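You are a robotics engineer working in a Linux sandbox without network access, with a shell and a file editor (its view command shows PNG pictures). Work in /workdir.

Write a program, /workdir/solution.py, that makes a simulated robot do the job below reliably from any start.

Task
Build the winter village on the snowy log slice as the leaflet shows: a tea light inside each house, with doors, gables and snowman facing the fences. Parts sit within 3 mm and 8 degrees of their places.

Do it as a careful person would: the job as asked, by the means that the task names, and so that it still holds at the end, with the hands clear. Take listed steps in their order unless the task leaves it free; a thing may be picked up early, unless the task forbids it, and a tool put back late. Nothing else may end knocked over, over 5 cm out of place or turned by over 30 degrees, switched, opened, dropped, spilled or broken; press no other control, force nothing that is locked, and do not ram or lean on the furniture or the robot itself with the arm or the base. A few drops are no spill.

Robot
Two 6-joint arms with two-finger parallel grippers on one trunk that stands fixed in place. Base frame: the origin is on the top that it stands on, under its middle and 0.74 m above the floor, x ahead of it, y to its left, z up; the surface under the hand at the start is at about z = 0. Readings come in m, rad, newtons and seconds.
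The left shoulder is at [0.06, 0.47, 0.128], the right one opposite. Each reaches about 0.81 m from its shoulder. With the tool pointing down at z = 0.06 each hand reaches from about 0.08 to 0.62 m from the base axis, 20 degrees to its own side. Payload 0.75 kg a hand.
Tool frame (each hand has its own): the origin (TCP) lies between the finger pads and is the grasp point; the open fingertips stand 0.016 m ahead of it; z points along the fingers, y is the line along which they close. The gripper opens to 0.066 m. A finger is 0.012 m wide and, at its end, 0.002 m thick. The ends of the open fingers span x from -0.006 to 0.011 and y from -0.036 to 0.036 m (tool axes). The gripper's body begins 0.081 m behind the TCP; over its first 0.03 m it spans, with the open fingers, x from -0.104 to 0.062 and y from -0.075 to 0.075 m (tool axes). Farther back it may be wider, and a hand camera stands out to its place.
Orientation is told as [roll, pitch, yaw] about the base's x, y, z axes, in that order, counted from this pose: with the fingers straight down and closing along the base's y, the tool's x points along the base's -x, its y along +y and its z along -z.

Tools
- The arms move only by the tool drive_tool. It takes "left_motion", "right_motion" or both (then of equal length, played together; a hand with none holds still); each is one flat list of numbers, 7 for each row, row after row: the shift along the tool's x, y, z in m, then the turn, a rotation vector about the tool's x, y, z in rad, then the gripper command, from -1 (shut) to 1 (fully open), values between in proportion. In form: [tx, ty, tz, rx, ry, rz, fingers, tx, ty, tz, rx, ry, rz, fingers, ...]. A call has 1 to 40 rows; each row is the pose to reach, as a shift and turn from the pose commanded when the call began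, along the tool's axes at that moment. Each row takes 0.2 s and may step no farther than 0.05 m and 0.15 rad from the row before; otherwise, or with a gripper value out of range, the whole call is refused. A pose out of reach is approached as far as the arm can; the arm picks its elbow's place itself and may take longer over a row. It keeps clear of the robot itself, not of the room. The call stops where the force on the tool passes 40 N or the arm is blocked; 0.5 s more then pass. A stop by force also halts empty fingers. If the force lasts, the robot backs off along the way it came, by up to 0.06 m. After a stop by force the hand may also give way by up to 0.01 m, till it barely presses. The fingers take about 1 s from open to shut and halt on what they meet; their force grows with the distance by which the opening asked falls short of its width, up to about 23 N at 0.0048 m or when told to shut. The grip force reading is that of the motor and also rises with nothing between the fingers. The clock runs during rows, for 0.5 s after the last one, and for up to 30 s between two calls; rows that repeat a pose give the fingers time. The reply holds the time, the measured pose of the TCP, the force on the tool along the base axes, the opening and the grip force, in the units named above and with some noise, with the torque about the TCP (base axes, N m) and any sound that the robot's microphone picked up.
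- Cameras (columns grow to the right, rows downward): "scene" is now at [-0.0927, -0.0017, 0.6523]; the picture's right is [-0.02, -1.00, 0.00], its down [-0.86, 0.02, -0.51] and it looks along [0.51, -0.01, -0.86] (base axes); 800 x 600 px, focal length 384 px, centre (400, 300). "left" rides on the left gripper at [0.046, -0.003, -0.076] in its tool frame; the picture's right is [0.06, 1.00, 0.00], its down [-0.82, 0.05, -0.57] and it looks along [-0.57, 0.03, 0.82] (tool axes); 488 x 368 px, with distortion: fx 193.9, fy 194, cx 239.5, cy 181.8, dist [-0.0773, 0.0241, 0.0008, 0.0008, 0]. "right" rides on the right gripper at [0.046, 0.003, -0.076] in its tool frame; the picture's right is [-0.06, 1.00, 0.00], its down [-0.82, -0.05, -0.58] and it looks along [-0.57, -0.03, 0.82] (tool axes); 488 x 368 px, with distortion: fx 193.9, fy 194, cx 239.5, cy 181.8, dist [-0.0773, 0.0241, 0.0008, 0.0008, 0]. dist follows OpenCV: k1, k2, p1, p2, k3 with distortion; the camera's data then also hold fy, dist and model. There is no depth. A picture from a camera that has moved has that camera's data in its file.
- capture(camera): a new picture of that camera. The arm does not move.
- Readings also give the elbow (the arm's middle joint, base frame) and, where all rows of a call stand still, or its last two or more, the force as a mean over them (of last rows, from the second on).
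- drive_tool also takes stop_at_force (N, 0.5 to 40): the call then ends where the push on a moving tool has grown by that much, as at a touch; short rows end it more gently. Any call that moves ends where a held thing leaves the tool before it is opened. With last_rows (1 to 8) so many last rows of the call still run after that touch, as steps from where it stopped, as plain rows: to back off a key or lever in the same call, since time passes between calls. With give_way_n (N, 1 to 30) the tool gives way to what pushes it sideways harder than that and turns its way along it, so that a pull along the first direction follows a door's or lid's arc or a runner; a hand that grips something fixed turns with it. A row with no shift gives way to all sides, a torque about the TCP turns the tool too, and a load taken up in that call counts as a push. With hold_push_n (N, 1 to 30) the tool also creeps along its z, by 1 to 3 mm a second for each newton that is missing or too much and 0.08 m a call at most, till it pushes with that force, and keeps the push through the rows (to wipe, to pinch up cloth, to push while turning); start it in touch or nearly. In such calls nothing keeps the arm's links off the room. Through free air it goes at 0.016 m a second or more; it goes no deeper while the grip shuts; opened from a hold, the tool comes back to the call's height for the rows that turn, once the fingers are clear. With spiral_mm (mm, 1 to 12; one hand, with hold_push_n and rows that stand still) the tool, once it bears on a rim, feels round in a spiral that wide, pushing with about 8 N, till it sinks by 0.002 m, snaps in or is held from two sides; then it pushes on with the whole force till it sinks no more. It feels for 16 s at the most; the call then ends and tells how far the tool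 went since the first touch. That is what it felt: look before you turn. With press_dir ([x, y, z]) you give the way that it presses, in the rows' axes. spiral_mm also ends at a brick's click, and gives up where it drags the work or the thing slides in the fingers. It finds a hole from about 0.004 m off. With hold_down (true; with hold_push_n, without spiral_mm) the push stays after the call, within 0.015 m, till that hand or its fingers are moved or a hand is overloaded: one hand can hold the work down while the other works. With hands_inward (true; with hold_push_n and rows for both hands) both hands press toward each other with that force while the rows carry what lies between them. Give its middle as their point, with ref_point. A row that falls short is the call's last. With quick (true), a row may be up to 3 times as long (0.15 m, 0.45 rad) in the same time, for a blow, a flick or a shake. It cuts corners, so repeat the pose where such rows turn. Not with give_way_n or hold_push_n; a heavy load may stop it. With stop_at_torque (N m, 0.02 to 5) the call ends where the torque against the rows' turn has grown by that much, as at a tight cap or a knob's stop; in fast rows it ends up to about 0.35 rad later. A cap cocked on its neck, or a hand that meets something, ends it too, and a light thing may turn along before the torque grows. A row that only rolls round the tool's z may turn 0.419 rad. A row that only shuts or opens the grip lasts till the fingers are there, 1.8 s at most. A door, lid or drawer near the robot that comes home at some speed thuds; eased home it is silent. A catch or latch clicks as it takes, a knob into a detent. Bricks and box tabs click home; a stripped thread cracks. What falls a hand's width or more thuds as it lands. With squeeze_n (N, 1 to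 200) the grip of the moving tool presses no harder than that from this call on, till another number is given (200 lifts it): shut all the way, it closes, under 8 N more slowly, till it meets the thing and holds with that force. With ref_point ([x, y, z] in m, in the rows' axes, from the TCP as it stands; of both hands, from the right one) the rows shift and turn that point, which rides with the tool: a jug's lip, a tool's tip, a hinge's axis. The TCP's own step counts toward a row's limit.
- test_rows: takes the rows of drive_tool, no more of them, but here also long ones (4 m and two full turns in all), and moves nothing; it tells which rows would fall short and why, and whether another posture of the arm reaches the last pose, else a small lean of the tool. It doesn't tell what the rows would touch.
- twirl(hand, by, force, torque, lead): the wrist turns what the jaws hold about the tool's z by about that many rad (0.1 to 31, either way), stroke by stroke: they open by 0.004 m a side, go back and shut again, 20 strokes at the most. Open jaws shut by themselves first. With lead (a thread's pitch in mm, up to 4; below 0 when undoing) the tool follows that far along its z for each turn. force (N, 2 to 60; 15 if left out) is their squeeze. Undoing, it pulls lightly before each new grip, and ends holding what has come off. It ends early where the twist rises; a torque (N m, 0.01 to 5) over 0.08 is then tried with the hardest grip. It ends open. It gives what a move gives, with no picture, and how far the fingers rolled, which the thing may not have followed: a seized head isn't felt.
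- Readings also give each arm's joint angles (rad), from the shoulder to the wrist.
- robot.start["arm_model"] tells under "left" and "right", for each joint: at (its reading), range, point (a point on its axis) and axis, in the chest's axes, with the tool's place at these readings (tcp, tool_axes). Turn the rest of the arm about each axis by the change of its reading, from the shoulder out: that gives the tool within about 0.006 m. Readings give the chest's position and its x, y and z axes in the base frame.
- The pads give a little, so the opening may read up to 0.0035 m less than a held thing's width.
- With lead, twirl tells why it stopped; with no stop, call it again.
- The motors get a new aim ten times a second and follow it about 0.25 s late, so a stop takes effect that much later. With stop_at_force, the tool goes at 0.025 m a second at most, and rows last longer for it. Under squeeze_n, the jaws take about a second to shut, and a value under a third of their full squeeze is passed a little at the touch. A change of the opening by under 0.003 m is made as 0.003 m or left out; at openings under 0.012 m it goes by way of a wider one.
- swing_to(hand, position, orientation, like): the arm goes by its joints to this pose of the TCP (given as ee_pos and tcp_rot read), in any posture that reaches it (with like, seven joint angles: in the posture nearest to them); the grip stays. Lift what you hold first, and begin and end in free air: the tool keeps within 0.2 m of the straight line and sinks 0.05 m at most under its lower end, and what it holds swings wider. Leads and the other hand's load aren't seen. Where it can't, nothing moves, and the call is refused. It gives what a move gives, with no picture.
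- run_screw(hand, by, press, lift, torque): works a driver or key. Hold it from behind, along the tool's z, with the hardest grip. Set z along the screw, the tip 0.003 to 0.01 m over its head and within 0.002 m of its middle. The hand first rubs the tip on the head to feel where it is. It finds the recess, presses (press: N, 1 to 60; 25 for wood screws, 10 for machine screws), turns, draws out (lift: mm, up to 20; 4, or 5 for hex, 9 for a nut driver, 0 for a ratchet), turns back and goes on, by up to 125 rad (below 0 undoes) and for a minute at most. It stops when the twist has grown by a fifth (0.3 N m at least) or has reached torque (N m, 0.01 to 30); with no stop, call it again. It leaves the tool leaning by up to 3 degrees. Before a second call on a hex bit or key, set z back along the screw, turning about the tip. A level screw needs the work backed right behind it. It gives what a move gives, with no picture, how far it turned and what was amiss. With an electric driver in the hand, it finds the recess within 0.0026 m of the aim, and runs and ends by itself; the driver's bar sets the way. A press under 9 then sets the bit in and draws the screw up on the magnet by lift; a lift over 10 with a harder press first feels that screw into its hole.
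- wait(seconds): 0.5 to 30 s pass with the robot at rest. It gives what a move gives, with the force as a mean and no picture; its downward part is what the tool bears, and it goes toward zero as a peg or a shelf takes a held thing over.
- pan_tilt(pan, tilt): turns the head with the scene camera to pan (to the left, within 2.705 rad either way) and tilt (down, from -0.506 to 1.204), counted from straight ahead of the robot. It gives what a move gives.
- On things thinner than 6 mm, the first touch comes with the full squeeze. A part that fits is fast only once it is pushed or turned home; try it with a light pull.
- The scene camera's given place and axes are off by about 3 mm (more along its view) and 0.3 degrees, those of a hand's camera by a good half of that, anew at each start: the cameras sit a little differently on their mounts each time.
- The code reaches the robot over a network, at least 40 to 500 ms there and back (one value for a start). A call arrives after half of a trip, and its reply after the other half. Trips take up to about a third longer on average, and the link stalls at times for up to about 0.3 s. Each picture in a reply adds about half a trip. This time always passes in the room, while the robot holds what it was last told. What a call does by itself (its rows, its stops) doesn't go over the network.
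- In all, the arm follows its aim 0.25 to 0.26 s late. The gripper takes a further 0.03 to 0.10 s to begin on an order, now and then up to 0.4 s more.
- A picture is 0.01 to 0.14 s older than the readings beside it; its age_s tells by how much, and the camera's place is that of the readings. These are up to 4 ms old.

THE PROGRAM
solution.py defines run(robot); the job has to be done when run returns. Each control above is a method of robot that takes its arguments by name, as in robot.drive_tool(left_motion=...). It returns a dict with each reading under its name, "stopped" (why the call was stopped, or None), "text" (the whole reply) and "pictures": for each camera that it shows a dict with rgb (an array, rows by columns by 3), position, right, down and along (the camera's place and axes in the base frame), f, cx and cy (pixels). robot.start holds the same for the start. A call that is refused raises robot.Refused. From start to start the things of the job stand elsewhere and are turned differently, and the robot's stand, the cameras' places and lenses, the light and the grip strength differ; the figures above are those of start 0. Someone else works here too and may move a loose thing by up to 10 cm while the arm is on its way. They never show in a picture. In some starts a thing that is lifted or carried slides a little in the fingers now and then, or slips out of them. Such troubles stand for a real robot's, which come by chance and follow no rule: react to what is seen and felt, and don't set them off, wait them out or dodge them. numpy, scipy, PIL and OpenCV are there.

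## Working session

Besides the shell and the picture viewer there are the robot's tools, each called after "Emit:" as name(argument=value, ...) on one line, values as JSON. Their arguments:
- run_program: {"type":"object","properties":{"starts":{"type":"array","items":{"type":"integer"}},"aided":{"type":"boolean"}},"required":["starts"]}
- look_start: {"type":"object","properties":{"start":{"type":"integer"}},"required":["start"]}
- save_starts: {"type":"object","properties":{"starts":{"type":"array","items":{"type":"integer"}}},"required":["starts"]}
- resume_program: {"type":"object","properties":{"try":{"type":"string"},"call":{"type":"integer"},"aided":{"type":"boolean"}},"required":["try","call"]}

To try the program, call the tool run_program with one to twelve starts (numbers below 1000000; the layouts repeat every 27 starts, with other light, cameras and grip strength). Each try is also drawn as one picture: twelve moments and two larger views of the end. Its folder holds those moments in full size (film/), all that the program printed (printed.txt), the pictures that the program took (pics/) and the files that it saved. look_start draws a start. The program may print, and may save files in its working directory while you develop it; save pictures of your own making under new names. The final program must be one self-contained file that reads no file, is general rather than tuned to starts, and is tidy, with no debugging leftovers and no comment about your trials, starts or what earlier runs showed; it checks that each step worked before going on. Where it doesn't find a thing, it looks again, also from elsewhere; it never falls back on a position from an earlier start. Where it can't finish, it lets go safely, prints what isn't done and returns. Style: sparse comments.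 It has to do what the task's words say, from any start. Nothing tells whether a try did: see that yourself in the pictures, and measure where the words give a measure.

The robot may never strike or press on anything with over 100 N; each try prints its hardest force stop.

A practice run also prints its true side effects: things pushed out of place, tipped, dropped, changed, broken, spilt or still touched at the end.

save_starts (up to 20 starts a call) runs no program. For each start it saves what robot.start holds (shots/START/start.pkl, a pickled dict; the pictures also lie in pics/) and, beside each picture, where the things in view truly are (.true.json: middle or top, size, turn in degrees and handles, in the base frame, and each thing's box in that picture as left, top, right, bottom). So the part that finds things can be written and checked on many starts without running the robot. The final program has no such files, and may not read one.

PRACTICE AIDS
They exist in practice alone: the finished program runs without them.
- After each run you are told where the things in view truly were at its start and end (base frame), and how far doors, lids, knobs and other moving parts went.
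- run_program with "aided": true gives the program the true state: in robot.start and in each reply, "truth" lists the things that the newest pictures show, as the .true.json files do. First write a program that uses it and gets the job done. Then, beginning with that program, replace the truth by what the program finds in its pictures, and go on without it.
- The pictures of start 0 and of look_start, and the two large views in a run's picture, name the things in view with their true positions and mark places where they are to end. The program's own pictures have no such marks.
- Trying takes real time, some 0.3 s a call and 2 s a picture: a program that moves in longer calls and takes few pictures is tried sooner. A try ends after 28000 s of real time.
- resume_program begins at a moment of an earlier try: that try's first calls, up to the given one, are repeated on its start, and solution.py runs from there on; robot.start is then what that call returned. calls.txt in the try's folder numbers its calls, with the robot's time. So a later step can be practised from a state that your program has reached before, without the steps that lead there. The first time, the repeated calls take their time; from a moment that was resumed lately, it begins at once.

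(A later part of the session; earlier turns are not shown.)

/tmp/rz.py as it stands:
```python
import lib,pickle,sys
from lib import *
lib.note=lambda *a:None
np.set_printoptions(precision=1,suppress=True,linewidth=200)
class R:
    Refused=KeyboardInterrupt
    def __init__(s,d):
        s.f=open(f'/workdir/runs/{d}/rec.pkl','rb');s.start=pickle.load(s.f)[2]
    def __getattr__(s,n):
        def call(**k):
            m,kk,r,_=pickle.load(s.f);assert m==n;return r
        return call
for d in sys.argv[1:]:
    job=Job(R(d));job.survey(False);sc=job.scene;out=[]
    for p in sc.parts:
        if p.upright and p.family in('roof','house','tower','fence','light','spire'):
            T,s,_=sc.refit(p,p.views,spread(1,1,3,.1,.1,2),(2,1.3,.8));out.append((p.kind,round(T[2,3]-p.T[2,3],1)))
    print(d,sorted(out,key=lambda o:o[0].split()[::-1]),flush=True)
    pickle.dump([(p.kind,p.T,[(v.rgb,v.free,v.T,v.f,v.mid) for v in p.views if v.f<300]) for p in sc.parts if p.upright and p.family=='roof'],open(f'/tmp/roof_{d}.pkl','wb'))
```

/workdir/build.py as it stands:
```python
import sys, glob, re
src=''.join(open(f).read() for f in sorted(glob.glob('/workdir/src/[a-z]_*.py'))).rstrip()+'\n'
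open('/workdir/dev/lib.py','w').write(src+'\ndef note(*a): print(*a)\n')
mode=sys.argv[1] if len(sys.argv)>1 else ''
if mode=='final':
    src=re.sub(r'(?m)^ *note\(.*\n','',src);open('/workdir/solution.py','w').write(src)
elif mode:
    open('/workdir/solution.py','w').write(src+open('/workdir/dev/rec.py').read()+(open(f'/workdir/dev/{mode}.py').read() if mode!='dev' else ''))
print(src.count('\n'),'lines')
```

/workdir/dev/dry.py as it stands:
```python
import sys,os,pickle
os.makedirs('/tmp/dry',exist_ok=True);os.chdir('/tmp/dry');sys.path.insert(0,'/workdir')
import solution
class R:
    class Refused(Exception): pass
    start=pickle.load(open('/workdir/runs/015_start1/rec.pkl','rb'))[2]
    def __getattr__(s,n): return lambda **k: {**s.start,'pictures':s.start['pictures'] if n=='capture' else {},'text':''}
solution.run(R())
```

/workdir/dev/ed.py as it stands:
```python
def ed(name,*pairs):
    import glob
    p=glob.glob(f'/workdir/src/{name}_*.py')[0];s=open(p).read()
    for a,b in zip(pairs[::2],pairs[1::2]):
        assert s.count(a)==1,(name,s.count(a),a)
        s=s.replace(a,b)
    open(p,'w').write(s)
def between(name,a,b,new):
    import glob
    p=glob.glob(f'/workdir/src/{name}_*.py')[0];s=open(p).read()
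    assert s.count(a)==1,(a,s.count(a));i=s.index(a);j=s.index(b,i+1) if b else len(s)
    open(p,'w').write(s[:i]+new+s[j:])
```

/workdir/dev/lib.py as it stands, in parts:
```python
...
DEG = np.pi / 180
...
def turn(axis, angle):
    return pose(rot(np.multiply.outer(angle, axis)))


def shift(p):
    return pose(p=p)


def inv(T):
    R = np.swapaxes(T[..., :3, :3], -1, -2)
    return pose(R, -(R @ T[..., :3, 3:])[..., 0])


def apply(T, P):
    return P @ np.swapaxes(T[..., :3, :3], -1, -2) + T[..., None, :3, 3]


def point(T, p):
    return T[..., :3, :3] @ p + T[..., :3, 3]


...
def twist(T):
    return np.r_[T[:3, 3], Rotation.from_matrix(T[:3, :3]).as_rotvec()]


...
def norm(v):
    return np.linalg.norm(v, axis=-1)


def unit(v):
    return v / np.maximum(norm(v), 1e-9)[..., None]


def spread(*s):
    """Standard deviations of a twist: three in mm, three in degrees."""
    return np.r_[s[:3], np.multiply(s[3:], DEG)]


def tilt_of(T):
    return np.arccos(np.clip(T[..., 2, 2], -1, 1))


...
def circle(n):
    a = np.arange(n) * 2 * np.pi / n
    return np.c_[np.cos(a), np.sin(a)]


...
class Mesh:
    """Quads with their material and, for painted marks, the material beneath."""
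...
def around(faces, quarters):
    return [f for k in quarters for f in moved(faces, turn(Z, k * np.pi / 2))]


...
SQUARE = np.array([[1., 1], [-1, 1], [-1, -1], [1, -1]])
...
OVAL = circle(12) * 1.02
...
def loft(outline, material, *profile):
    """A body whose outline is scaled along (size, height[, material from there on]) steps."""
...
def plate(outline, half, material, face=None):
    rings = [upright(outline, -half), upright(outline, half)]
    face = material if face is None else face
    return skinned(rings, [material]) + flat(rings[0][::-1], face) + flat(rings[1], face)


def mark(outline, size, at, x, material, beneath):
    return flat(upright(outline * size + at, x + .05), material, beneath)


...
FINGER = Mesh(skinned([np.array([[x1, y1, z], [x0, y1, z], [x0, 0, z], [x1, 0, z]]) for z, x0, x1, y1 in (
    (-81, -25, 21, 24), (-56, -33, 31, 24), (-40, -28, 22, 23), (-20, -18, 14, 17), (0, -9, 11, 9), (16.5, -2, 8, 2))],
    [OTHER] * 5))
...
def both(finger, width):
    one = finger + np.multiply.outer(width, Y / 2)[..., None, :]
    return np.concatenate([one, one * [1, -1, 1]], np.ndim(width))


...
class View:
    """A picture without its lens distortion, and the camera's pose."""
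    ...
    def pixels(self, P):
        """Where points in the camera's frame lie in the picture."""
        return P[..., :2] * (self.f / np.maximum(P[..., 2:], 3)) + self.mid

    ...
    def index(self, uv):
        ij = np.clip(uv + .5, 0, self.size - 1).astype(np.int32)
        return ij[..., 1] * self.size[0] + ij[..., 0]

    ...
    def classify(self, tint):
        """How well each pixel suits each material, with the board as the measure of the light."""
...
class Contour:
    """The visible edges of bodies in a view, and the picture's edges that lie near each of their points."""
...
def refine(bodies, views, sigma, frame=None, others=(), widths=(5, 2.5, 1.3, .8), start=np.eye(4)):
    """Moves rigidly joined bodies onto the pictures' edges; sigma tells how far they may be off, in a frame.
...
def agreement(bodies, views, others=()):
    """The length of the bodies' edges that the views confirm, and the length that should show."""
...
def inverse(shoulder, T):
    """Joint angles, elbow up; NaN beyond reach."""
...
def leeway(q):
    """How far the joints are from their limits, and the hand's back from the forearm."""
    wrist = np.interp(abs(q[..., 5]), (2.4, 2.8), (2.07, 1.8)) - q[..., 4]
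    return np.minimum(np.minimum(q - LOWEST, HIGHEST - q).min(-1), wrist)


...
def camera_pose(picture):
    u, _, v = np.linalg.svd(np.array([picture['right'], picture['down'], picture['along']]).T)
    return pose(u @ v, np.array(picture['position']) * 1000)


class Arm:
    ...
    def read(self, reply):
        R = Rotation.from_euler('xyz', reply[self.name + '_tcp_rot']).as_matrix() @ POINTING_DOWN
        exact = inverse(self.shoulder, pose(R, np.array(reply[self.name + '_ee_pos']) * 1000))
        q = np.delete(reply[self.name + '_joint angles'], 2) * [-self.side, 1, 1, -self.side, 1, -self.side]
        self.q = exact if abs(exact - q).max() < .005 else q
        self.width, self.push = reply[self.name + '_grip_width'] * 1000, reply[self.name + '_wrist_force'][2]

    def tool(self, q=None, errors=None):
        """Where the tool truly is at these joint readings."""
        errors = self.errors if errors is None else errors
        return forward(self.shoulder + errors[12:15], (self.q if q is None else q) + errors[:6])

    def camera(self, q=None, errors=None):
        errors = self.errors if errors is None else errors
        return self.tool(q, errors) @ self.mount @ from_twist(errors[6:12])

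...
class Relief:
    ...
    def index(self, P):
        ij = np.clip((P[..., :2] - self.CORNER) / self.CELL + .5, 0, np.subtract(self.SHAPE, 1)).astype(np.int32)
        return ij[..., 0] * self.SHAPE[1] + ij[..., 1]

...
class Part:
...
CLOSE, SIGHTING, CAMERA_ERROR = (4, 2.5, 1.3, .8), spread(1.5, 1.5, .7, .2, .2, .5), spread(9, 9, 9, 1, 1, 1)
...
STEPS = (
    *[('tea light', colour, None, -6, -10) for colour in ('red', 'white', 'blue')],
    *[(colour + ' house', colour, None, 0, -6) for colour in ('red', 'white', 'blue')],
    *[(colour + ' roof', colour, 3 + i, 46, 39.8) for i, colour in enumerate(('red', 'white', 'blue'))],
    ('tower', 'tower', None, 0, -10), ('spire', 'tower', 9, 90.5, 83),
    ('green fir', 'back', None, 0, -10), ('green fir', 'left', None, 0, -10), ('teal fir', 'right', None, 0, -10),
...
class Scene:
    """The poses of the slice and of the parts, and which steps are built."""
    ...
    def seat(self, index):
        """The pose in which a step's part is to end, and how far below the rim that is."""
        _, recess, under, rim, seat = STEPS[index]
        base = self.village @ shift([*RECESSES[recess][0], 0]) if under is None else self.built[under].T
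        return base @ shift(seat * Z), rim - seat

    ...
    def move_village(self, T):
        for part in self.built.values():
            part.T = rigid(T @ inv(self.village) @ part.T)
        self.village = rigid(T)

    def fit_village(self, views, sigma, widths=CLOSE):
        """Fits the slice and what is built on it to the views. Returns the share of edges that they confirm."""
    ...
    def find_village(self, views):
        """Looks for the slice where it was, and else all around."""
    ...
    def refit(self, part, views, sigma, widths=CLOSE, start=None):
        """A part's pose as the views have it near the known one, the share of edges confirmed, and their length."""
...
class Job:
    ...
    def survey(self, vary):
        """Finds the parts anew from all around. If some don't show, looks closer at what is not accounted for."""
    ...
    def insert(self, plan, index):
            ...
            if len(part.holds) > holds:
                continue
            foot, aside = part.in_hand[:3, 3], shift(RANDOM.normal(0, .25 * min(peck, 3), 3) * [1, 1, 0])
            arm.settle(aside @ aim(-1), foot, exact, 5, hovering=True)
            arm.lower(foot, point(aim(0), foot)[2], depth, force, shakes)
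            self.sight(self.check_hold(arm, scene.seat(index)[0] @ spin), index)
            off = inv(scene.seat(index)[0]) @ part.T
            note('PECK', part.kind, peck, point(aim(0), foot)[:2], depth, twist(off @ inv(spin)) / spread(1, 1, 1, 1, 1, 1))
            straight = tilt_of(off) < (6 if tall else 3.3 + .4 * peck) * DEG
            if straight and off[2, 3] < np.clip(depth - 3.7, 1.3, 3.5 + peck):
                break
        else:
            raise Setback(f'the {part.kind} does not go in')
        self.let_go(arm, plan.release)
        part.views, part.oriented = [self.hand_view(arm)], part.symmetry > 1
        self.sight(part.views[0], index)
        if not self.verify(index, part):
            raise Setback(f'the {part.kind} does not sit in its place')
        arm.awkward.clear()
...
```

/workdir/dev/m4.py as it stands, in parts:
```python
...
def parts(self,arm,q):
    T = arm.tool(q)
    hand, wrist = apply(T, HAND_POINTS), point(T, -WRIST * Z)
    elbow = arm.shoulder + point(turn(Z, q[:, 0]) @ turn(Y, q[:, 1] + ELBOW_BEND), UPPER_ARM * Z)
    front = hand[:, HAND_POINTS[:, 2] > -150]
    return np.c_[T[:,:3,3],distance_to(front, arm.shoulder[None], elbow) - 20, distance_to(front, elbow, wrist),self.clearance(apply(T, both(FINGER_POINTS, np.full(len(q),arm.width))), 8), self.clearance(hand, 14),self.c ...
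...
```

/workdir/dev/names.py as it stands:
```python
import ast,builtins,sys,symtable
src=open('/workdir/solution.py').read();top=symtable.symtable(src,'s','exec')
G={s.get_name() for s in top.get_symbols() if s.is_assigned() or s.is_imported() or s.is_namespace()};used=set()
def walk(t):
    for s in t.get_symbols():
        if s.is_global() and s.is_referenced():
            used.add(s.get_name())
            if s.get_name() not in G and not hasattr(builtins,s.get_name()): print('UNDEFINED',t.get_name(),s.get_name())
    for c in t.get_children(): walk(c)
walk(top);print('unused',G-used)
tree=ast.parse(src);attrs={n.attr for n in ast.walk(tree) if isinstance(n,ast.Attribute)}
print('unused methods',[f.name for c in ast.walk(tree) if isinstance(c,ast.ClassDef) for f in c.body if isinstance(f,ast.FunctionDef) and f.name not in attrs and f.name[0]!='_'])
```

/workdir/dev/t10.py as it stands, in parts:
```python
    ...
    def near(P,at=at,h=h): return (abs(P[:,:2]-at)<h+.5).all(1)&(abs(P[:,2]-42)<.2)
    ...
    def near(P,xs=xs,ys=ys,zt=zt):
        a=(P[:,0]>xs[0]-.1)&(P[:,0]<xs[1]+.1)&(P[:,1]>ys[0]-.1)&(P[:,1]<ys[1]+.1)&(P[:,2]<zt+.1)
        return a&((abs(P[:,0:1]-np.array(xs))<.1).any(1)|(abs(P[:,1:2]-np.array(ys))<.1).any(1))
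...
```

```bash
cd /workdir && cat > /tmp/rf.py <<'E'
import lib,pickle,sys,glob
from lib import *
np.set_printoptions(precision=2,suppress=True,linewidth=200)
def roof(c,p):
    y0,z0,y1,z1,top,under,half,g,wz,gy,gz=p
    slab = plate(np.array([[y0, z0], [y1, z1], [0, top], [0, under]]), half, WHITE)
    del slab[3]
    return Mesh(loft(SQUARE, WOOD, (20.4, 0), (20.4, 6)), plate(np.array([[-gy, gz], [gy, gz], [0, under-.3]]), g, WHITE, c),
                around(slab + mark(OVAL, (5, 5), (0, wz), g, YELLOW, c), (0, 2)))
C={'red':RED,'white':CREAM,'blue':BLUE};D=[]
for f in glob.glob('/tmp/roof_0*.pkl'):
    for k,T,vs in pickle.load(open(f,'rb')):
        V=[]
        for rgb,free,VT,f_,mid in vs:
            if norm(VT[:3,3]-T[:3,3])>340: continue
            v=View(dict(rgb=rgb,f=f_,cx=mid[0],cy=mid[1]),VT);v.free=free;V.append(v)
        D.append([C[k.split()[0]],shift(.3*Z)@T,V])
print(len(D),sum(len(d[2]) for d in D))
p=np.array([27.8,6,29.3,7.8,39.5,36.3,25.5,25,17,27.5,6])
def score(p,fit=False):
    M={c:roof(c,p) for c in C.values()};tot=0
    for d in D:
        if fit: d[1]=refine([(M[d[0]],d[1])],d[2],spread(1,1,.01,.01,.01,1),widths=(1.3,.8))[0]@d[1]
        for v in d[2]:
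            c=Contour(v,[(M[d[0]],d[1])],[],2)
            if len(c.P): tot+=np.array([c.span@(c.strength*np.exp(-.5*(c.offset/.45)**2)).max(1),c.span.sum()])
    return tot[0]/tot[1]
for it in range(4):
    s0=score(p,True);print(s0,p,flush=True)
    for i in range(len(p)):
        e=np.eye(len(p))[i]*(.7 if it<2 else .35)
        for sg in(1,-1):
            while (q:=p+sg*e)[7]<q[6]-.2 and (s:=score(q))>s0+2e-4: p,s0=q,s
print(score(p,True),p)
E
time dev/py /tmp/rf.py
```

```text
17 51
0.43354839434692366 [27.8  6.  29.3  7.8 39.5 36.3 25.5 25.  17.  27.5  6. ]
0.5841615728893014 [28.5  8.1 30.   9.9 40.2 37.  26.2 24.3 17.  28.2  6. ]
0.6458013204799201 [29.2  9.5 29.3  9.9 39.5 37.  26.2 24.3 17.  27.5  5.3]
0.6710273301567211 [29.55 10.2  29.3   9.9  39.5  37.   26.2  24.3  17.   27.5   5.65]
0.6702421263540348 [29.55 10.2  29.3   9.9  39.5  37.   26.2  24.3  17.   27.5   5.65]
real	0m5.898s
user	0m5.823s
sys	0m0.060s
```

```bash
cd /workdir && cat > /tmp/rv.py <<'E'
exec(open('/tmp/rf.py').read().split('def score')[0])
p2=np.array([28,8.2,29.4,9.9,39.6,37,26.1,24.5,17,27.5,6]);ims=[]
L=sorted([(norm(v.T[:3,3]-T[:3,3])+150*unit(v.T[:3,3]-T[:3,3])[2],i,c,T,v) for i,(c,T,V) in enumerate(D) for v in V],key=lambda x:x[0])
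for _,i,c,T,v in L[:24:3]:
    P=apply(inv(v.T),point(T,[0,0,20])[None])[0];uv=v.pixels(P);n=300;k=n/2/(45*v.f/P[2])
    A=np.array([[-k,0,n/2+k*uv[0]],[0,-k,n/2+k*uv[1]]]);im=cv2.warpAffine(v.rgb,A,(n,n),flags=cv2.INTER_CUBIC)
    for q in(p,p2):
        j=im.copy()
        for u in Contour(v,[(roof(c,q),T)],[],2).uv@A[:,:2].T+A[:,2]: cv2.circle(j,tuple((u*8).astype(int)),10,(255,0,255) if q is p else (0,200,0),-1,cv2.LINE_AA,3)
        ims.append(j)
cv2.imwrite('/tmp/a.png',np.vstack([np.hstack(ims[i:i+4]) for i in range(0,16,4)])[...,::-1])
E
dev/py /tmp/rv.py; ls runs | grep "^00[78]"; ls runs/008*/ runs/007*/; ls runs/007*/pics | wc -l;  ls runs/008*/pics | wc -l
```

```text
17 51
007_start1
008_start1
runs/007_start1/:
calls.txt
film.png
log.txt
printed.txt
solution.py

runs/008_start1/:
calls.txt
data.pkl
film.png
log.txt
printed.txt
solution.py
0
0ls: cannot access 'runs/007*/pics': No such file or directory
ls: cannot access 'runs/008*/pics': No such file or directory
```

View /tmp/a.png

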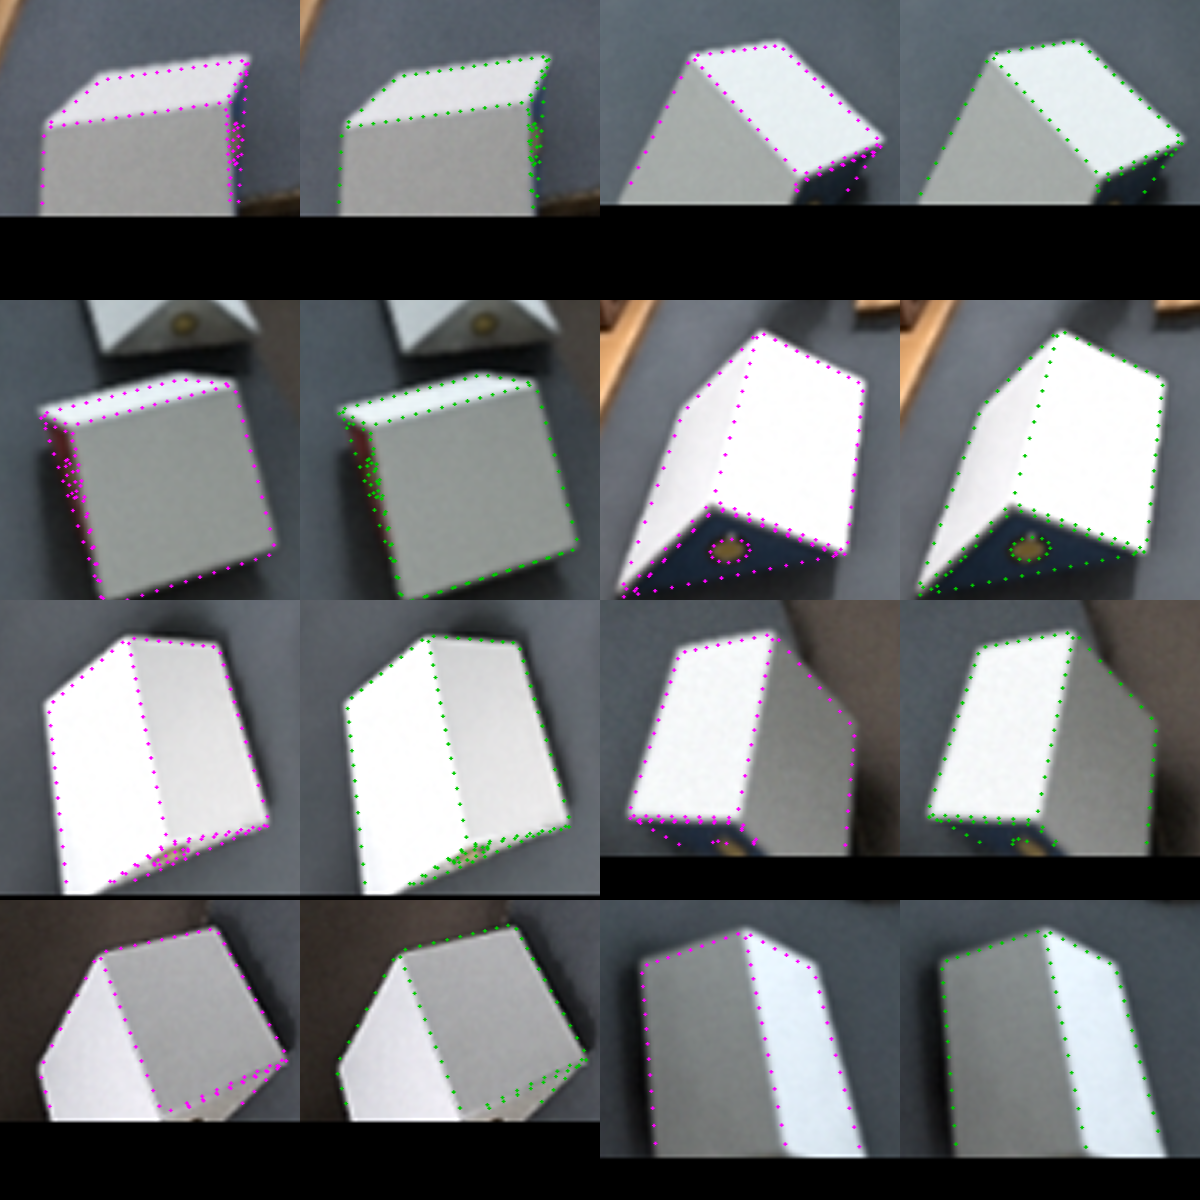

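```bash
cd /workdir && cat > /tmp/rc.py <<'E'
exec(open('/tmp/rz.py').read().split('for d in sys')[0])
import re
Scene.update=lambda s,v:s.find_village(v)
for d in sys.argv[1:]:
    r=R(d);job=Job(r);job.survey(False);sc=job.scene
    log=open(f'/workdir/runs/{d}/log.txt').read();want={};pos={}
    for l in log.splitlines():
        m=re.match(r'\[(\d+)\] found (\w+ roof) <(\S+) (\S+) (\S+) yaw (\S+) tilt (\S+)>',l)
        if m: pos[m[2]]=shift([float(m[3]),float(m[4]),12])@turn(Z,float(m[6])*DEG) if float(m[7])<.2 and abs(float(m[5])-12)<.3 else None
        m=re.match(r'\[(\d+)\] (look|SEATED|PECK) (\w+ roof)',l)
        if m and (m[2]!='look' or pos[m[3]] is not None): want[int(m[1])-1]=(m[2],m[3],pos[m[3]])
    f=open(f'/workdir/runs/{d}/rec.pkl','rb');out=[]
    for i in range(max(want)+1):
        n,k,rep,_=pickle.load(f)
        if n=='drive_tool' and isinstance(rep,dict):
            for a in job.arms:
                if a.name+'_motion' in k: a.read(rep)
        if i in want and n=='capture':
            arm=job.arms[k['camera']=='right']
            out.append((*want[i],d,i,rep['pictures'][arm.name],arm.camera(),arm.tool(),arm.width,arm.tint,sc.village))
    pickle.dump(out,open(f'/tmp/close_{d}.pkl','wb'));print(d,len(out))
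E
dev/py /tmp/rc.py $(ls runs | grep "^03[02]") > /tmp/o1 & dev/py /tmp/rc.py $(ls runs | grep "^029") 028_start171 028_start169 028_start166 > /tmp/o2 2>&1; wait; cat /tmp/o1 /tmp/o2 | tr '\n' ' '
```

```text
030_start183 14 030_start184 10 030_start186 15 030_start187 19 030_start188 13 030_start197 10 030_start201 13 030_start204 10 032_start300 12 032_start303 12 029_start173 8 029_start174 13 029_start175 10 029_start176 10 029_start178 13 029_start180 14 029_start181 12 029_start182 10 028_start171 14 028_start169 10 028_start166 11 
```

```bash
cd /workdir && cat > /tmp/rg.py <<'E'
exec(open('/tmp/rf.py').read().split('for it in')[0])
far=D[:];K=[]
for f in sorted(glob.glob('/tmp/close_*.pkl')):
    for what,k,T,d,i,pic,cam,tool,w,tint,vil in pickle.load(open(f,'rb')):
        v=View(pic,cam,[apply(tool,both(FINGER.quads,w))]);K.append((what,k,T,d,i,v,vil,tint))
M={c:roof(c,p) for c in C.values()};near=[]
for what,k,T,d,i,v,vil,_ in K:
    if what=='look':
        c=C[k.split()[0]];T=refine([(M[c],T)],[v],spread(2,2,.01,.01,.01,2))[0]@T
        if np.divide(*agreement([(M[c],T)],[v]))>.4: near.append([c,T,[v]])
print(len(near))
if __name__=='__main__':
  for D in (near,):
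    p=np.array([27.8,6,29.3,7.8,39.5,36.3,25.5,25,17,27.5,6]);E=np.eye(11)
    dirs=[E[0]+E[2],E[1]+E[3],E[4]+E[5],E[6],E[1]+E[3]+E[4]+E[5],E[0]+E[2]-E[1]-E[3],E[1]+E[3]+E[4]+E[5]-.25*E[6]]
    for it in range(5):
        s0=score(p,True);print(s0,p,flush=True)
        for e in dirs:
            e=e*(.6 if it<2 else .25)
            for sg in(1,-1):
                while (s:=score(q:=p+sg*e,True))>s0+3e-4: p,s0=q,s
    print(score(p,True),p)
E
time dev/py /tmp/rg.py
```

```text
17 51
105
0.40281619462142015 [27.8  6.  29.3  7.8 39.5 36.3 25.5 25.  17.  27.5  6. ]
0.5605346893340316 [29.   6.  30.5  7.8 38.3 35.1 26.7 25.  17.  27.5  6. ]
0.5778638254432418 [29.   5.4 30.5  7.2 38.3 35.1 26.7 25.  17.  27.5  6. ]
0.597275827460898 [28.75  6.15 30.25  7.95 38.8  35.6  26.58 25.   17.   27.5   6.  ]
0.6005814146963087 [28.75  6.15 30.25  7.95 38.8  35.6  26.58 25.   17.   27.5   6.  ]
0.6078252706395555 [28.75  6.15 30.25  7.95 38.55 35.35 26.64 25.   17.   27.5   6.  ]
real	0m47.524s
user	0m47.095s
sys	0m0.854s
```

```bash
cd /workdir && python - <<'E'
import json,glob
seen={}
for f in glob.glob('/workdir/shots/*/**/*.true.json',recursive=True)[:30]:
    j=json.load(open(f))
    for t in (j if isinstance(j,list) else j.get('things',j)):
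        seen.setdefault(t['name'],set()).add(tuple(t.get('size',())))
for k,v in seen.items(): print(k,list(v)[:3])
E
cat > /tmp/rh.py <<'E'
__name__='x';exec(open('/tmp/rg.py').read())
D=near+far
p=np.array([28.5,6.8,30,8.6,39,36,26.5,25,17,27.5,6]);E=np.eye(11)
dirs=[E[0]+E[2],E[1]+E[3],E[4]+E[5],E[6],E[1]+E[3]+E[4]+E[5],E[0]+E[2]-2*E[1]-2*E[3],E[1]+E[3]+E[4]+E[5]-.25*E[6],E[5],E[7],E[8]]
for it in range(3):
    s0=score(p,True);print(s0,p,flush=True)
    for e in dirs:
        e=e*(.4 if it<1 else .2)
        for sg in(1,-1):
            while (s:=score(q:=p+sg*e,True))>s0+3e-4: p,s0=q,s
print(score(p,True),p)
E
dev/py /tmp/rh.py
```

```text
snowy log slice [(0.31, 0.22, 0.03)]
battery tea light [(0.035, 0.035, 0.036)]
red cottage [(0.048, 0.048, 0.046)]
red gabled roof [(0.058, 0.051, 0.04)]
white chapel [(0.048, 0.048, 0.046)]
white gabled roof [(0.058, 0.051, 0.04)]
blue cottage [(0.048, 0.048, 0.046)]
blue gabled roof [(0.058, 0.051, 0.04)]
clock tower [(0.026, 0.026, 0.091)]
tower spire [(0.029, 0.029, 0.057)]
green village fir [(0.036, 0.036, 0.085)]
teal village fir [(0.029, 0.029, 0.062)]
picket fence [(0.056, 0.004, 0.034)]
17 51
105
0.5741743417940509 [28.5  6.8 30.   8.6 39.  36.  26.5 25.  17.  27.5  6. ]
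0.5976698613240912 [28.5  7.6 30.   9.4 39.4 36.8 26.4 24.2 17.  27.5  6. ]
0.624506941925249 [28.3  7.8 29.8  9.6 39.6 37.  26.2 24.6 17.4 27.5  6. ]
0.6347639710653071 [28.3  7.8 29.8  9.6 39.6 37.2 26.2 24.4 17.8 27.5  6. ]
```

```bash
cd /workdir && cat > /tmp/ri.py <<'E'
__name__='x';exec(open('/tmp/rg.py').read())
from collections import defaultdict
cands=[[27.8,6,29.3,7.8,39.5,36.3,25.5,25,17,27.5,6],[28.3,7.6,29.8,9.3,39.4,36.9,26.3,24.6,17.4,27.5,6],[27.8,7.6,29.4,9.8,39.6,37,26.2,24.6,17.4,27.5,6],[28.7,6.2,30.2,8,38.8,35.6,26.55,25,17,27.5,6]]
for q in cands:
    r=[]
    for D in(near,far): score(np.array(q),True);r.append(score(np.array(q),True))
    print(np.array(r))
res=defaultdict(list)
for n,(what,k,T,d,i,v,vil,tint) in enumerate(K):
    if what=='look' or (what=='PECK' and K[n+1][0]!='SEATED') or (what=='SEATED' and K[n-1][0]!='PECK'): continue
    v.classify(tint);sc=Scene();sc.village=vil;idx=6+list(C).index(k.split()[0])
    for j in range(idx+1):
        P=Part(STEPS[j][0],sc.seat(j)[0]);sc.parts.append(P)
        if j<idx: sc.built[j]=P
    for ci,q in enumerate(cands):
        for P in sc.parts[6:]: P.mesh=roof(C[P.kind.split()[0]],q)
        sc.move_village(vil);sc.fit_village([v],SIGHTING);P.T=seat=sc.seat(idx)[0]
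        T,s,_=sc.refit(P,[v],spread(1,1,3,1,1,2),(6,*CLOSE));res[what,k,ci].append(np.r_[twist(inv(seat)@T)/spread(1,1,1,1,1,1),s])
for k in sorted(res): a=np.array(res[k]);print(k,len(a),np.median(a,0),np.subtract(*np.percentile(a,[85,15],axis=0))[:4]/2)
E
dev/py /tmp/ri.py
```

```text
17 51
105
[0.4  0.43]
[0.59 0.62]
[0.53 0.62]
[0.58 0.5 ]
('PECK', 'blue roof', 0) 21 [0.9  0.83 1.26 1.74 0.06 0.22 0.72] [1.08 0.75 0.55 0.49]
('PECK', 'blue roof', 1) 21 [ 0.5   1.39 -1.42  0.69 -0.02  0.1   0.75] [1.12 0.98 0.54 0.31]
('PECK', 'blue roof', 2) 21 [ 0.46  0.71 -0.84  0.76  0.04  0.18  0.75] [1.02 0.9  0.37 0.32]
('PECK', 'blue roof', 3) 21 [ 0.54  2.31 -1.82  0.82 -0.    0.18  0.75] [0.78 0.76 0.4  0.29]
('PECK', 'red roof', 0) 22 [ 0.46  0.33 -0.17 -1.72  0.13  0.07  0.78] [0.53 0.8  1.43 1.41]
('PECK', 'red roof', 1) 22 [0.19 1.99 0.08 2.65 0.33 0.32 0.79] [0.64 0.62 0.6  1.48]
('PECK', 'red roof', 2) 22 [ 0.46  1.55 -0.32  0.87  0.04  0.04  0.68] [0.69 0.51 0.84 2.01]
('PECK', 'red roof', 3) 22 [0.19 2.43 0.07 1.1  0.3  0.26 0.78] [0.71 0.76 0.63 0.91]
('PECK', 'white roof', 0) 21 [ 0.27  0.46  0.35  0.33 -0.42 -0.2   0.66] [0.54 0.74 0.66 1.55]
('PECK', 'white roof', 1) 21 [ 0.38  1.59 -0.6   0.32 -0.4  -0.12  0.69] [0.45 0.58 0.57 0.48]
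('PECK', 'white roof', 2) 21 [ 0.28  1.16 -0.47  0.11 -0.56  0.12  0.7 ] [0.57 0.4  0.67 0.57]
('PECK', 'white roof', 3) 21 [ 0.6   2.61 -0.88  0.62 -0.35 -0.27  0.69] [0.4  0.74 0.56 0.44]
('SEATED', 'blue roof', 0) 21 [ 0.76  0.85  0.89  1.73 -0.58  0.19  0.7 ] [0.51 0.64 0.29 0.2 ]
('SEATED', 'blue roof', 1) 21 [ 0.52  1.16 -2.37  0.9  -0.48  0.19  0.7 ] [0.41 0.53 0.39 0.18]
('SEATED', 'blue roof', 2) 21 [ 0.47  0.75 -1.45  0.76 -0.36  0.23  0.69] [0.41 0.56 0.38 0.14]
('SEATED', 'blue roof', 3) 21 [ 0.75  1.92 -3.27  0.97 -0.48  0.23  0.71] [0.47 0.55 0.47 0.14]
('SEATED', 'red roof', 0) 22 [ 0.58  0.23  1.16  0.96 -0.19 -0.03  0.8 ] [0.41 0.45 0.5  0.24]
('SEATED', 'red roof', 1) 22 [ 0.14  0.16 -0.36 -1.13  0.43  0.31  0.78] [0.52 0.4  1.35 1.1 ]
('SEATED', 'red roof', 2) 22 [ 0.1  -0.61 -0.18 -1.2   0.53  0.42  0.76] [0.61 0.5  1.09 1.28]
('SEATED', 'red roof', 3) 22 [ 0.19  1.1  -0.49 -0.91  0.35  0.26  0.79] [0.47 0.68 1.53 0.81]
('SEATED', 'white roof', 0) 21 [ 0.19  1.25  0.35  1.94 -0.14  0.23  0.74] [0.41 0.38 0.8  0.91]
('SEATED', 'white roof', 1) 21 [ 0.4   2.04 -2.27  0.52  0.04  0.24  0.75] [0.49 0.21 0.66 0.19]
('SEATED', 'white roof', 2) 21 [ 0.29  1.45 -1.62  0.6   0.02  0.31  0.74] [0.46 0.22 0.37 0.2 ]
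('SEATED', 'white roof', 3) 21 [ 0.46  2.9  -3.46  0.74  0.11  0.16  0.75] [0.5  0.22 0.71 0.4 ]
```

```bash
cd /workdir && cat > /tmp/e.py <<'E'
from ed import *
ed('h',"""            straight = tilt_of(off) < (6 if tall else 3.3 + .4 * peck) * DEG
            if straight and off[2, 3] < np.clip(depth - 3.7, 1.3, 3.5 + peck):
""","""            # What has a shallow seat cannot topple, so in doubt it is let go and judged afterwards.
            proud = 1.3 + (depth - 4) * (1 + peck / 4) if depth < 7 else min(3.5 + peck, depth - 3.7)
            if off[2, 3] < proud and tilt_of(off) < (6 if tall else 3.3 + .4 * peck) * DEG:
""")
E
dev/py /tmp/e.py; cat > /tmp/ls.py <<'E'
import json,glob,sys
for f in sorted(glob.glob(f'/workdir/runs/{sys.argv[1]}/pics/*.json'),key=lambda f:int(f.split('/')[-1].split('_')[0])):
    n=f.split('/')[-1][:-5]
    if int(sys.argv[2])<=int(n.split('_')[0])<=int(sys.argv[3]):
        j=json.load(open(f));print(n,[round(x*1000) for x in j['position']],end=' | ')
E
ls runs/031_start300/pics/*scene.png; python /tmp/ls.py 031_start300 45 190
```

```text
runs/031_start300/pics/000_scene.png
runs/031_start300/pics/004_scene.png
runs/031_start300/pics/117_scene.png
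runs/031_start300/pics/663_scene.png
046_right [238, -311, 269] | 051_left [127, 216, 150] | 053_left [124, 215, 125] | 059_left [123, 218, 129] | 061_left [318, 113, 166] | 066_left [318, 116, 145] | 075_left [319, 114, 137] | 079_left [318, 116, 179] | 082_left [94, 286, 138] | 084_left [94, 285, 116] | 090_left [94, 285, 122] | 092_left [359, 53, 168] | 096_left [361, 54, 142] | 101_left [361, 53, 134] | 106_left [361, 54, 178] | 108_left [243, 358, 123] | 111_left [241, 360, 100] | 117_scene [-92, -1, 653] | 119_left [238, 55, 274] | 121_left [381, 147, 236] | 124_left [285, -20, 258] | 126_left [380, 190, 265] | 128_left [198, 322, 259] | 131_left [354, 492, 240] | 133_left [468, 328, 274] | 135_left [245, 309, 265] | 139_right [231, -57, 280] | 141_right [373, -155, 243] | 144_right [289, 13, 275] | 146_right [379, -194, 270] | 148_right [178, -316, 264] | 150_right [348, -497, 248] | 153_right [464, -340, 280] | 155_right [229, -311, 267] | 159_left [198, 426, 164] | 162_left [199, 425, 138] | 166_left [199, 423, 143] | 169_left [348, -104, 176] | 174_left [350, -103, 157] | 183_left [350, -105, 147] | 188_left [350, -106, 192] | 
```

```bash
cd /workdir && grep -n "PLAN [012] " runs/032_start300/log.txt runs/027_start165/log.txt | cut -c1-200; sed -n 100,116p runs/031_start300/calls.txt; python - <<'E'
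import cv2,numpy as np
d='/workdir/runs/031_start300/pics/'
ims=[cv2.imread(d+n+'.png')[::-1,::-1] for n in('108_left','111_left','159_left','162_left')]
cv2.imwrite('/tmp/a.png',np.vstack([np.hstack(ims[:2]),np.hstack(ims[2:])]))
E
cat > /tmp/q3.py <<'E'
from lib import *
import json,pickle
np.set_printoptions(precision=3,suppress=True)
class R: start=pickle.load(open('/workdir/runs/032_start300/rec.pkl','rb'))[2]
a=Arm(R,'left')
for n in('108','111','159','162'):
    T=camera_pose(json.load(open(f'/workdir/runs/031_start300/pics/{n}_left.json')))@inv(a.mount);q=inverse(a.shoulder,T);print(q,leeway(q),T[:3,3],inverse(a.shoulder,shift(-20*Z)@T))
E
dev/py /tmp/q3.py
```

```text
runs/032_start300/log.txt:59:[38] PLAN 0 tea light 2.66 True left 57.00 49.00 <127.2 170.3 30.0 yaw -76.5 tilt 0.0> <350.6 85.9 62.0 yaw -45.0 tilt 0.0>
runs/032_start300/log.txt:66:[46] PLAN 0 tea light 1.48 True left 34.80 48.80 <128.1 172.2 53.6 yaw -75.9 tilt 0.4> <350.5 85.8 61.6 yaw -45.1 tilt 0.6>
runs/032_start300/log.txt:83:[61] PLAN 1 tea light 3.16 True left 57.00 49.00 <141.2 275.2 30.3 yaw -5.6 tilt 7.5> <389.2 10.7 62.9 yaw -60.0 tilt 7.4>
runs/032_start300/log.txt:90:[69] PLAN 1 tea light 1.86 True left 34.80 48.80 <143.7 277.2 54.8 yaw -5.8 tilt 7.2> <389.8 9.5 63.1 yaw -59.9 tilt 6.9>
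runs/032_start300/log.txt:106:[84] PLAN 2 tea light 6.98 True left 43.00 49.00 <200.1 416.8 30.1 yaw 111.5 tilt 30.0> <345.5 -91.2 62.5 yaw -75.1 tilt 29.9>
runs/032_start300/log.txt:116:[95] PLAN 2 tea light 3.18 True left 34.80 48.80 <200.2 418.4 54.3 yaw 110.0 tilt 30.0> <345.4 -91.6 61.6 yaw -75.5 tilt 29.9>
runs/027_start165/log.txt:59:[38] PLAN 0 tea light 2.66 True left 57.00 49.00 <127.1 170.2 30.0 yaw -78.0 tilt 0.0> <350.6 86.0 62.1 yaw -45.0 tilt 0.0>
runs/027_start165/log.txt:68:[48] PLAN 0 tea light 1.47 True left 34.80 48.80 <127.8 170.6 55.1 yaw -77.9 tilt 0.2> <350.8 85.6 62.1 yaw -44.9 tilt 0.2>
runs/027_start165/log.txt:83:[61] PLAN 1 tea light 3.16 True left 57.00 49.00 <141.0 275.3 30.3 yaw 6.0 tilt 7.5> <389.3 11.0 62.5 yaw -59.9 tilt 7.4>
runs/027_start165/log.txt:91:[70] PLAN 1 tea light 1.85 True left 34.80 48.80 <142.6 277.8 55.0 yaw 6.4 tilt 7.3> <389.6 10.4 63.1 yaw -60.1 tilt 6.7>
runs/027_start165/log.txt:107:[84] PLAN 2 tea light 7.95 True left 43.00 49.00 <199.8 415.5 29.7 yaw 102.8 tilt 37.5> <343.2 -91.3 62.1 yaw -30.1 tilt 37.4>
runs/027_start165/log.txt:114:[92] PLAN 2 tea light 3.94 True left 34.80 48.80 <195.5 417.1 55.2 yaw 103.2 tilt 37.7> <342.7 -91.2 62.9 yaw -30.1 tilt 37.8>
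100 188.0 s capture
101 193.8 s drive_tool
102 193.9 s capture
103 196.7 s drive_tool
104 196.8 s capture
105 200.4 s drive_tool
106 200.5 s capture
107 204.5 s drive_tool
108 204.6 s capture
109 208.2 s drive_tool
110 208.3 s capture
111 211.0 s drive_tool
112 211.0 s capture
113 215.7 s drive_tool
114 219.9 s drive_tool
115 219.9 s capture
116 223.6 s drive_tool
[-0.599 -0.267  2.474  0.23   1.315 -2.746] 0.24778305405833212 [207.437 422.713  73.479] [-0.599 -0.212  2.508  0.236  1.228 -2.768]
[-0.598 -0.206  2.518  0.247  1.221 -2.753] 0.24063933740575605 [206.415 425.728  51.029] [-0.598 -0.141  2.546  0.256  1.132 -2.778]
[-0.526 -0.241  2.436  0.18   1.339  0.249] 0.6113230508716097 [211.642 422.068  76.343] [-0.526 -0.188  2.47   0.184  1.254  0.232]
[-0.532 -0.166  2.477  0.185  1.227  0.234] 0.569743447759576 [211.72  420.948  49.589] [-0.532 -0.104  2.504  0.192  1.14   0.216]
```

View /tmp/a.png

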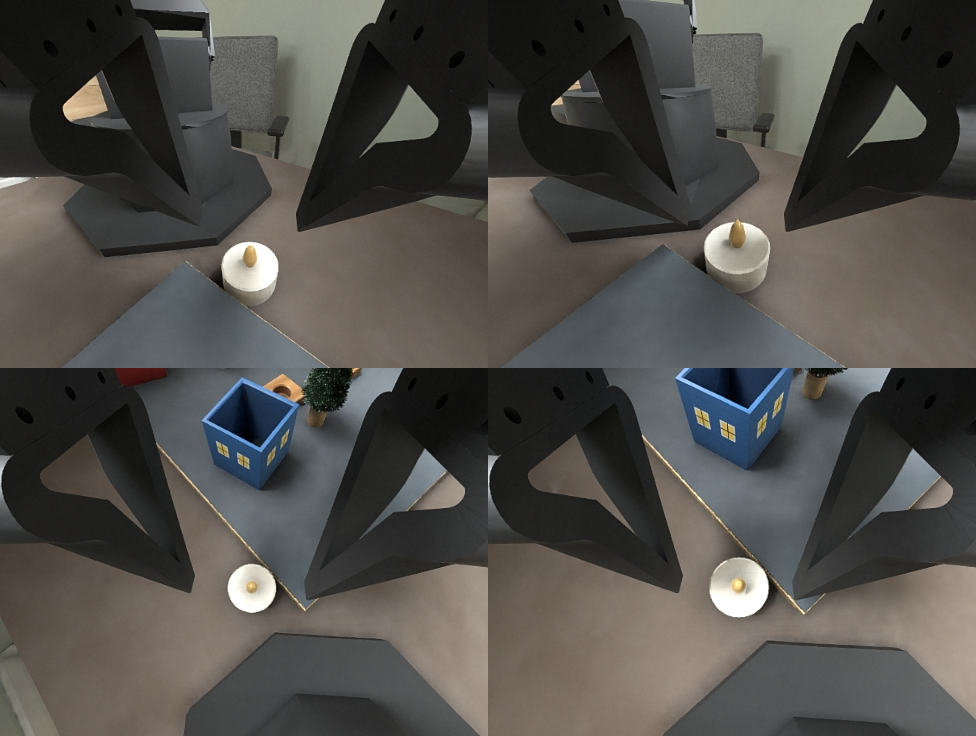

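```bash
cd /workdir && rm -f /tmp/close_*.pkl /tmp/roof_*.pkl; df -h /workdir | tail -1; python build.py x3 && python dev/names.py; timeout 100 python dev/dry.py | tail -2
```

```text
/dev/vda        252G   24G   58G  29% /
2054 lines
unused {'HOLE', 'run'}
unused methods []
END calls 181 wall 47 in calls 0
```

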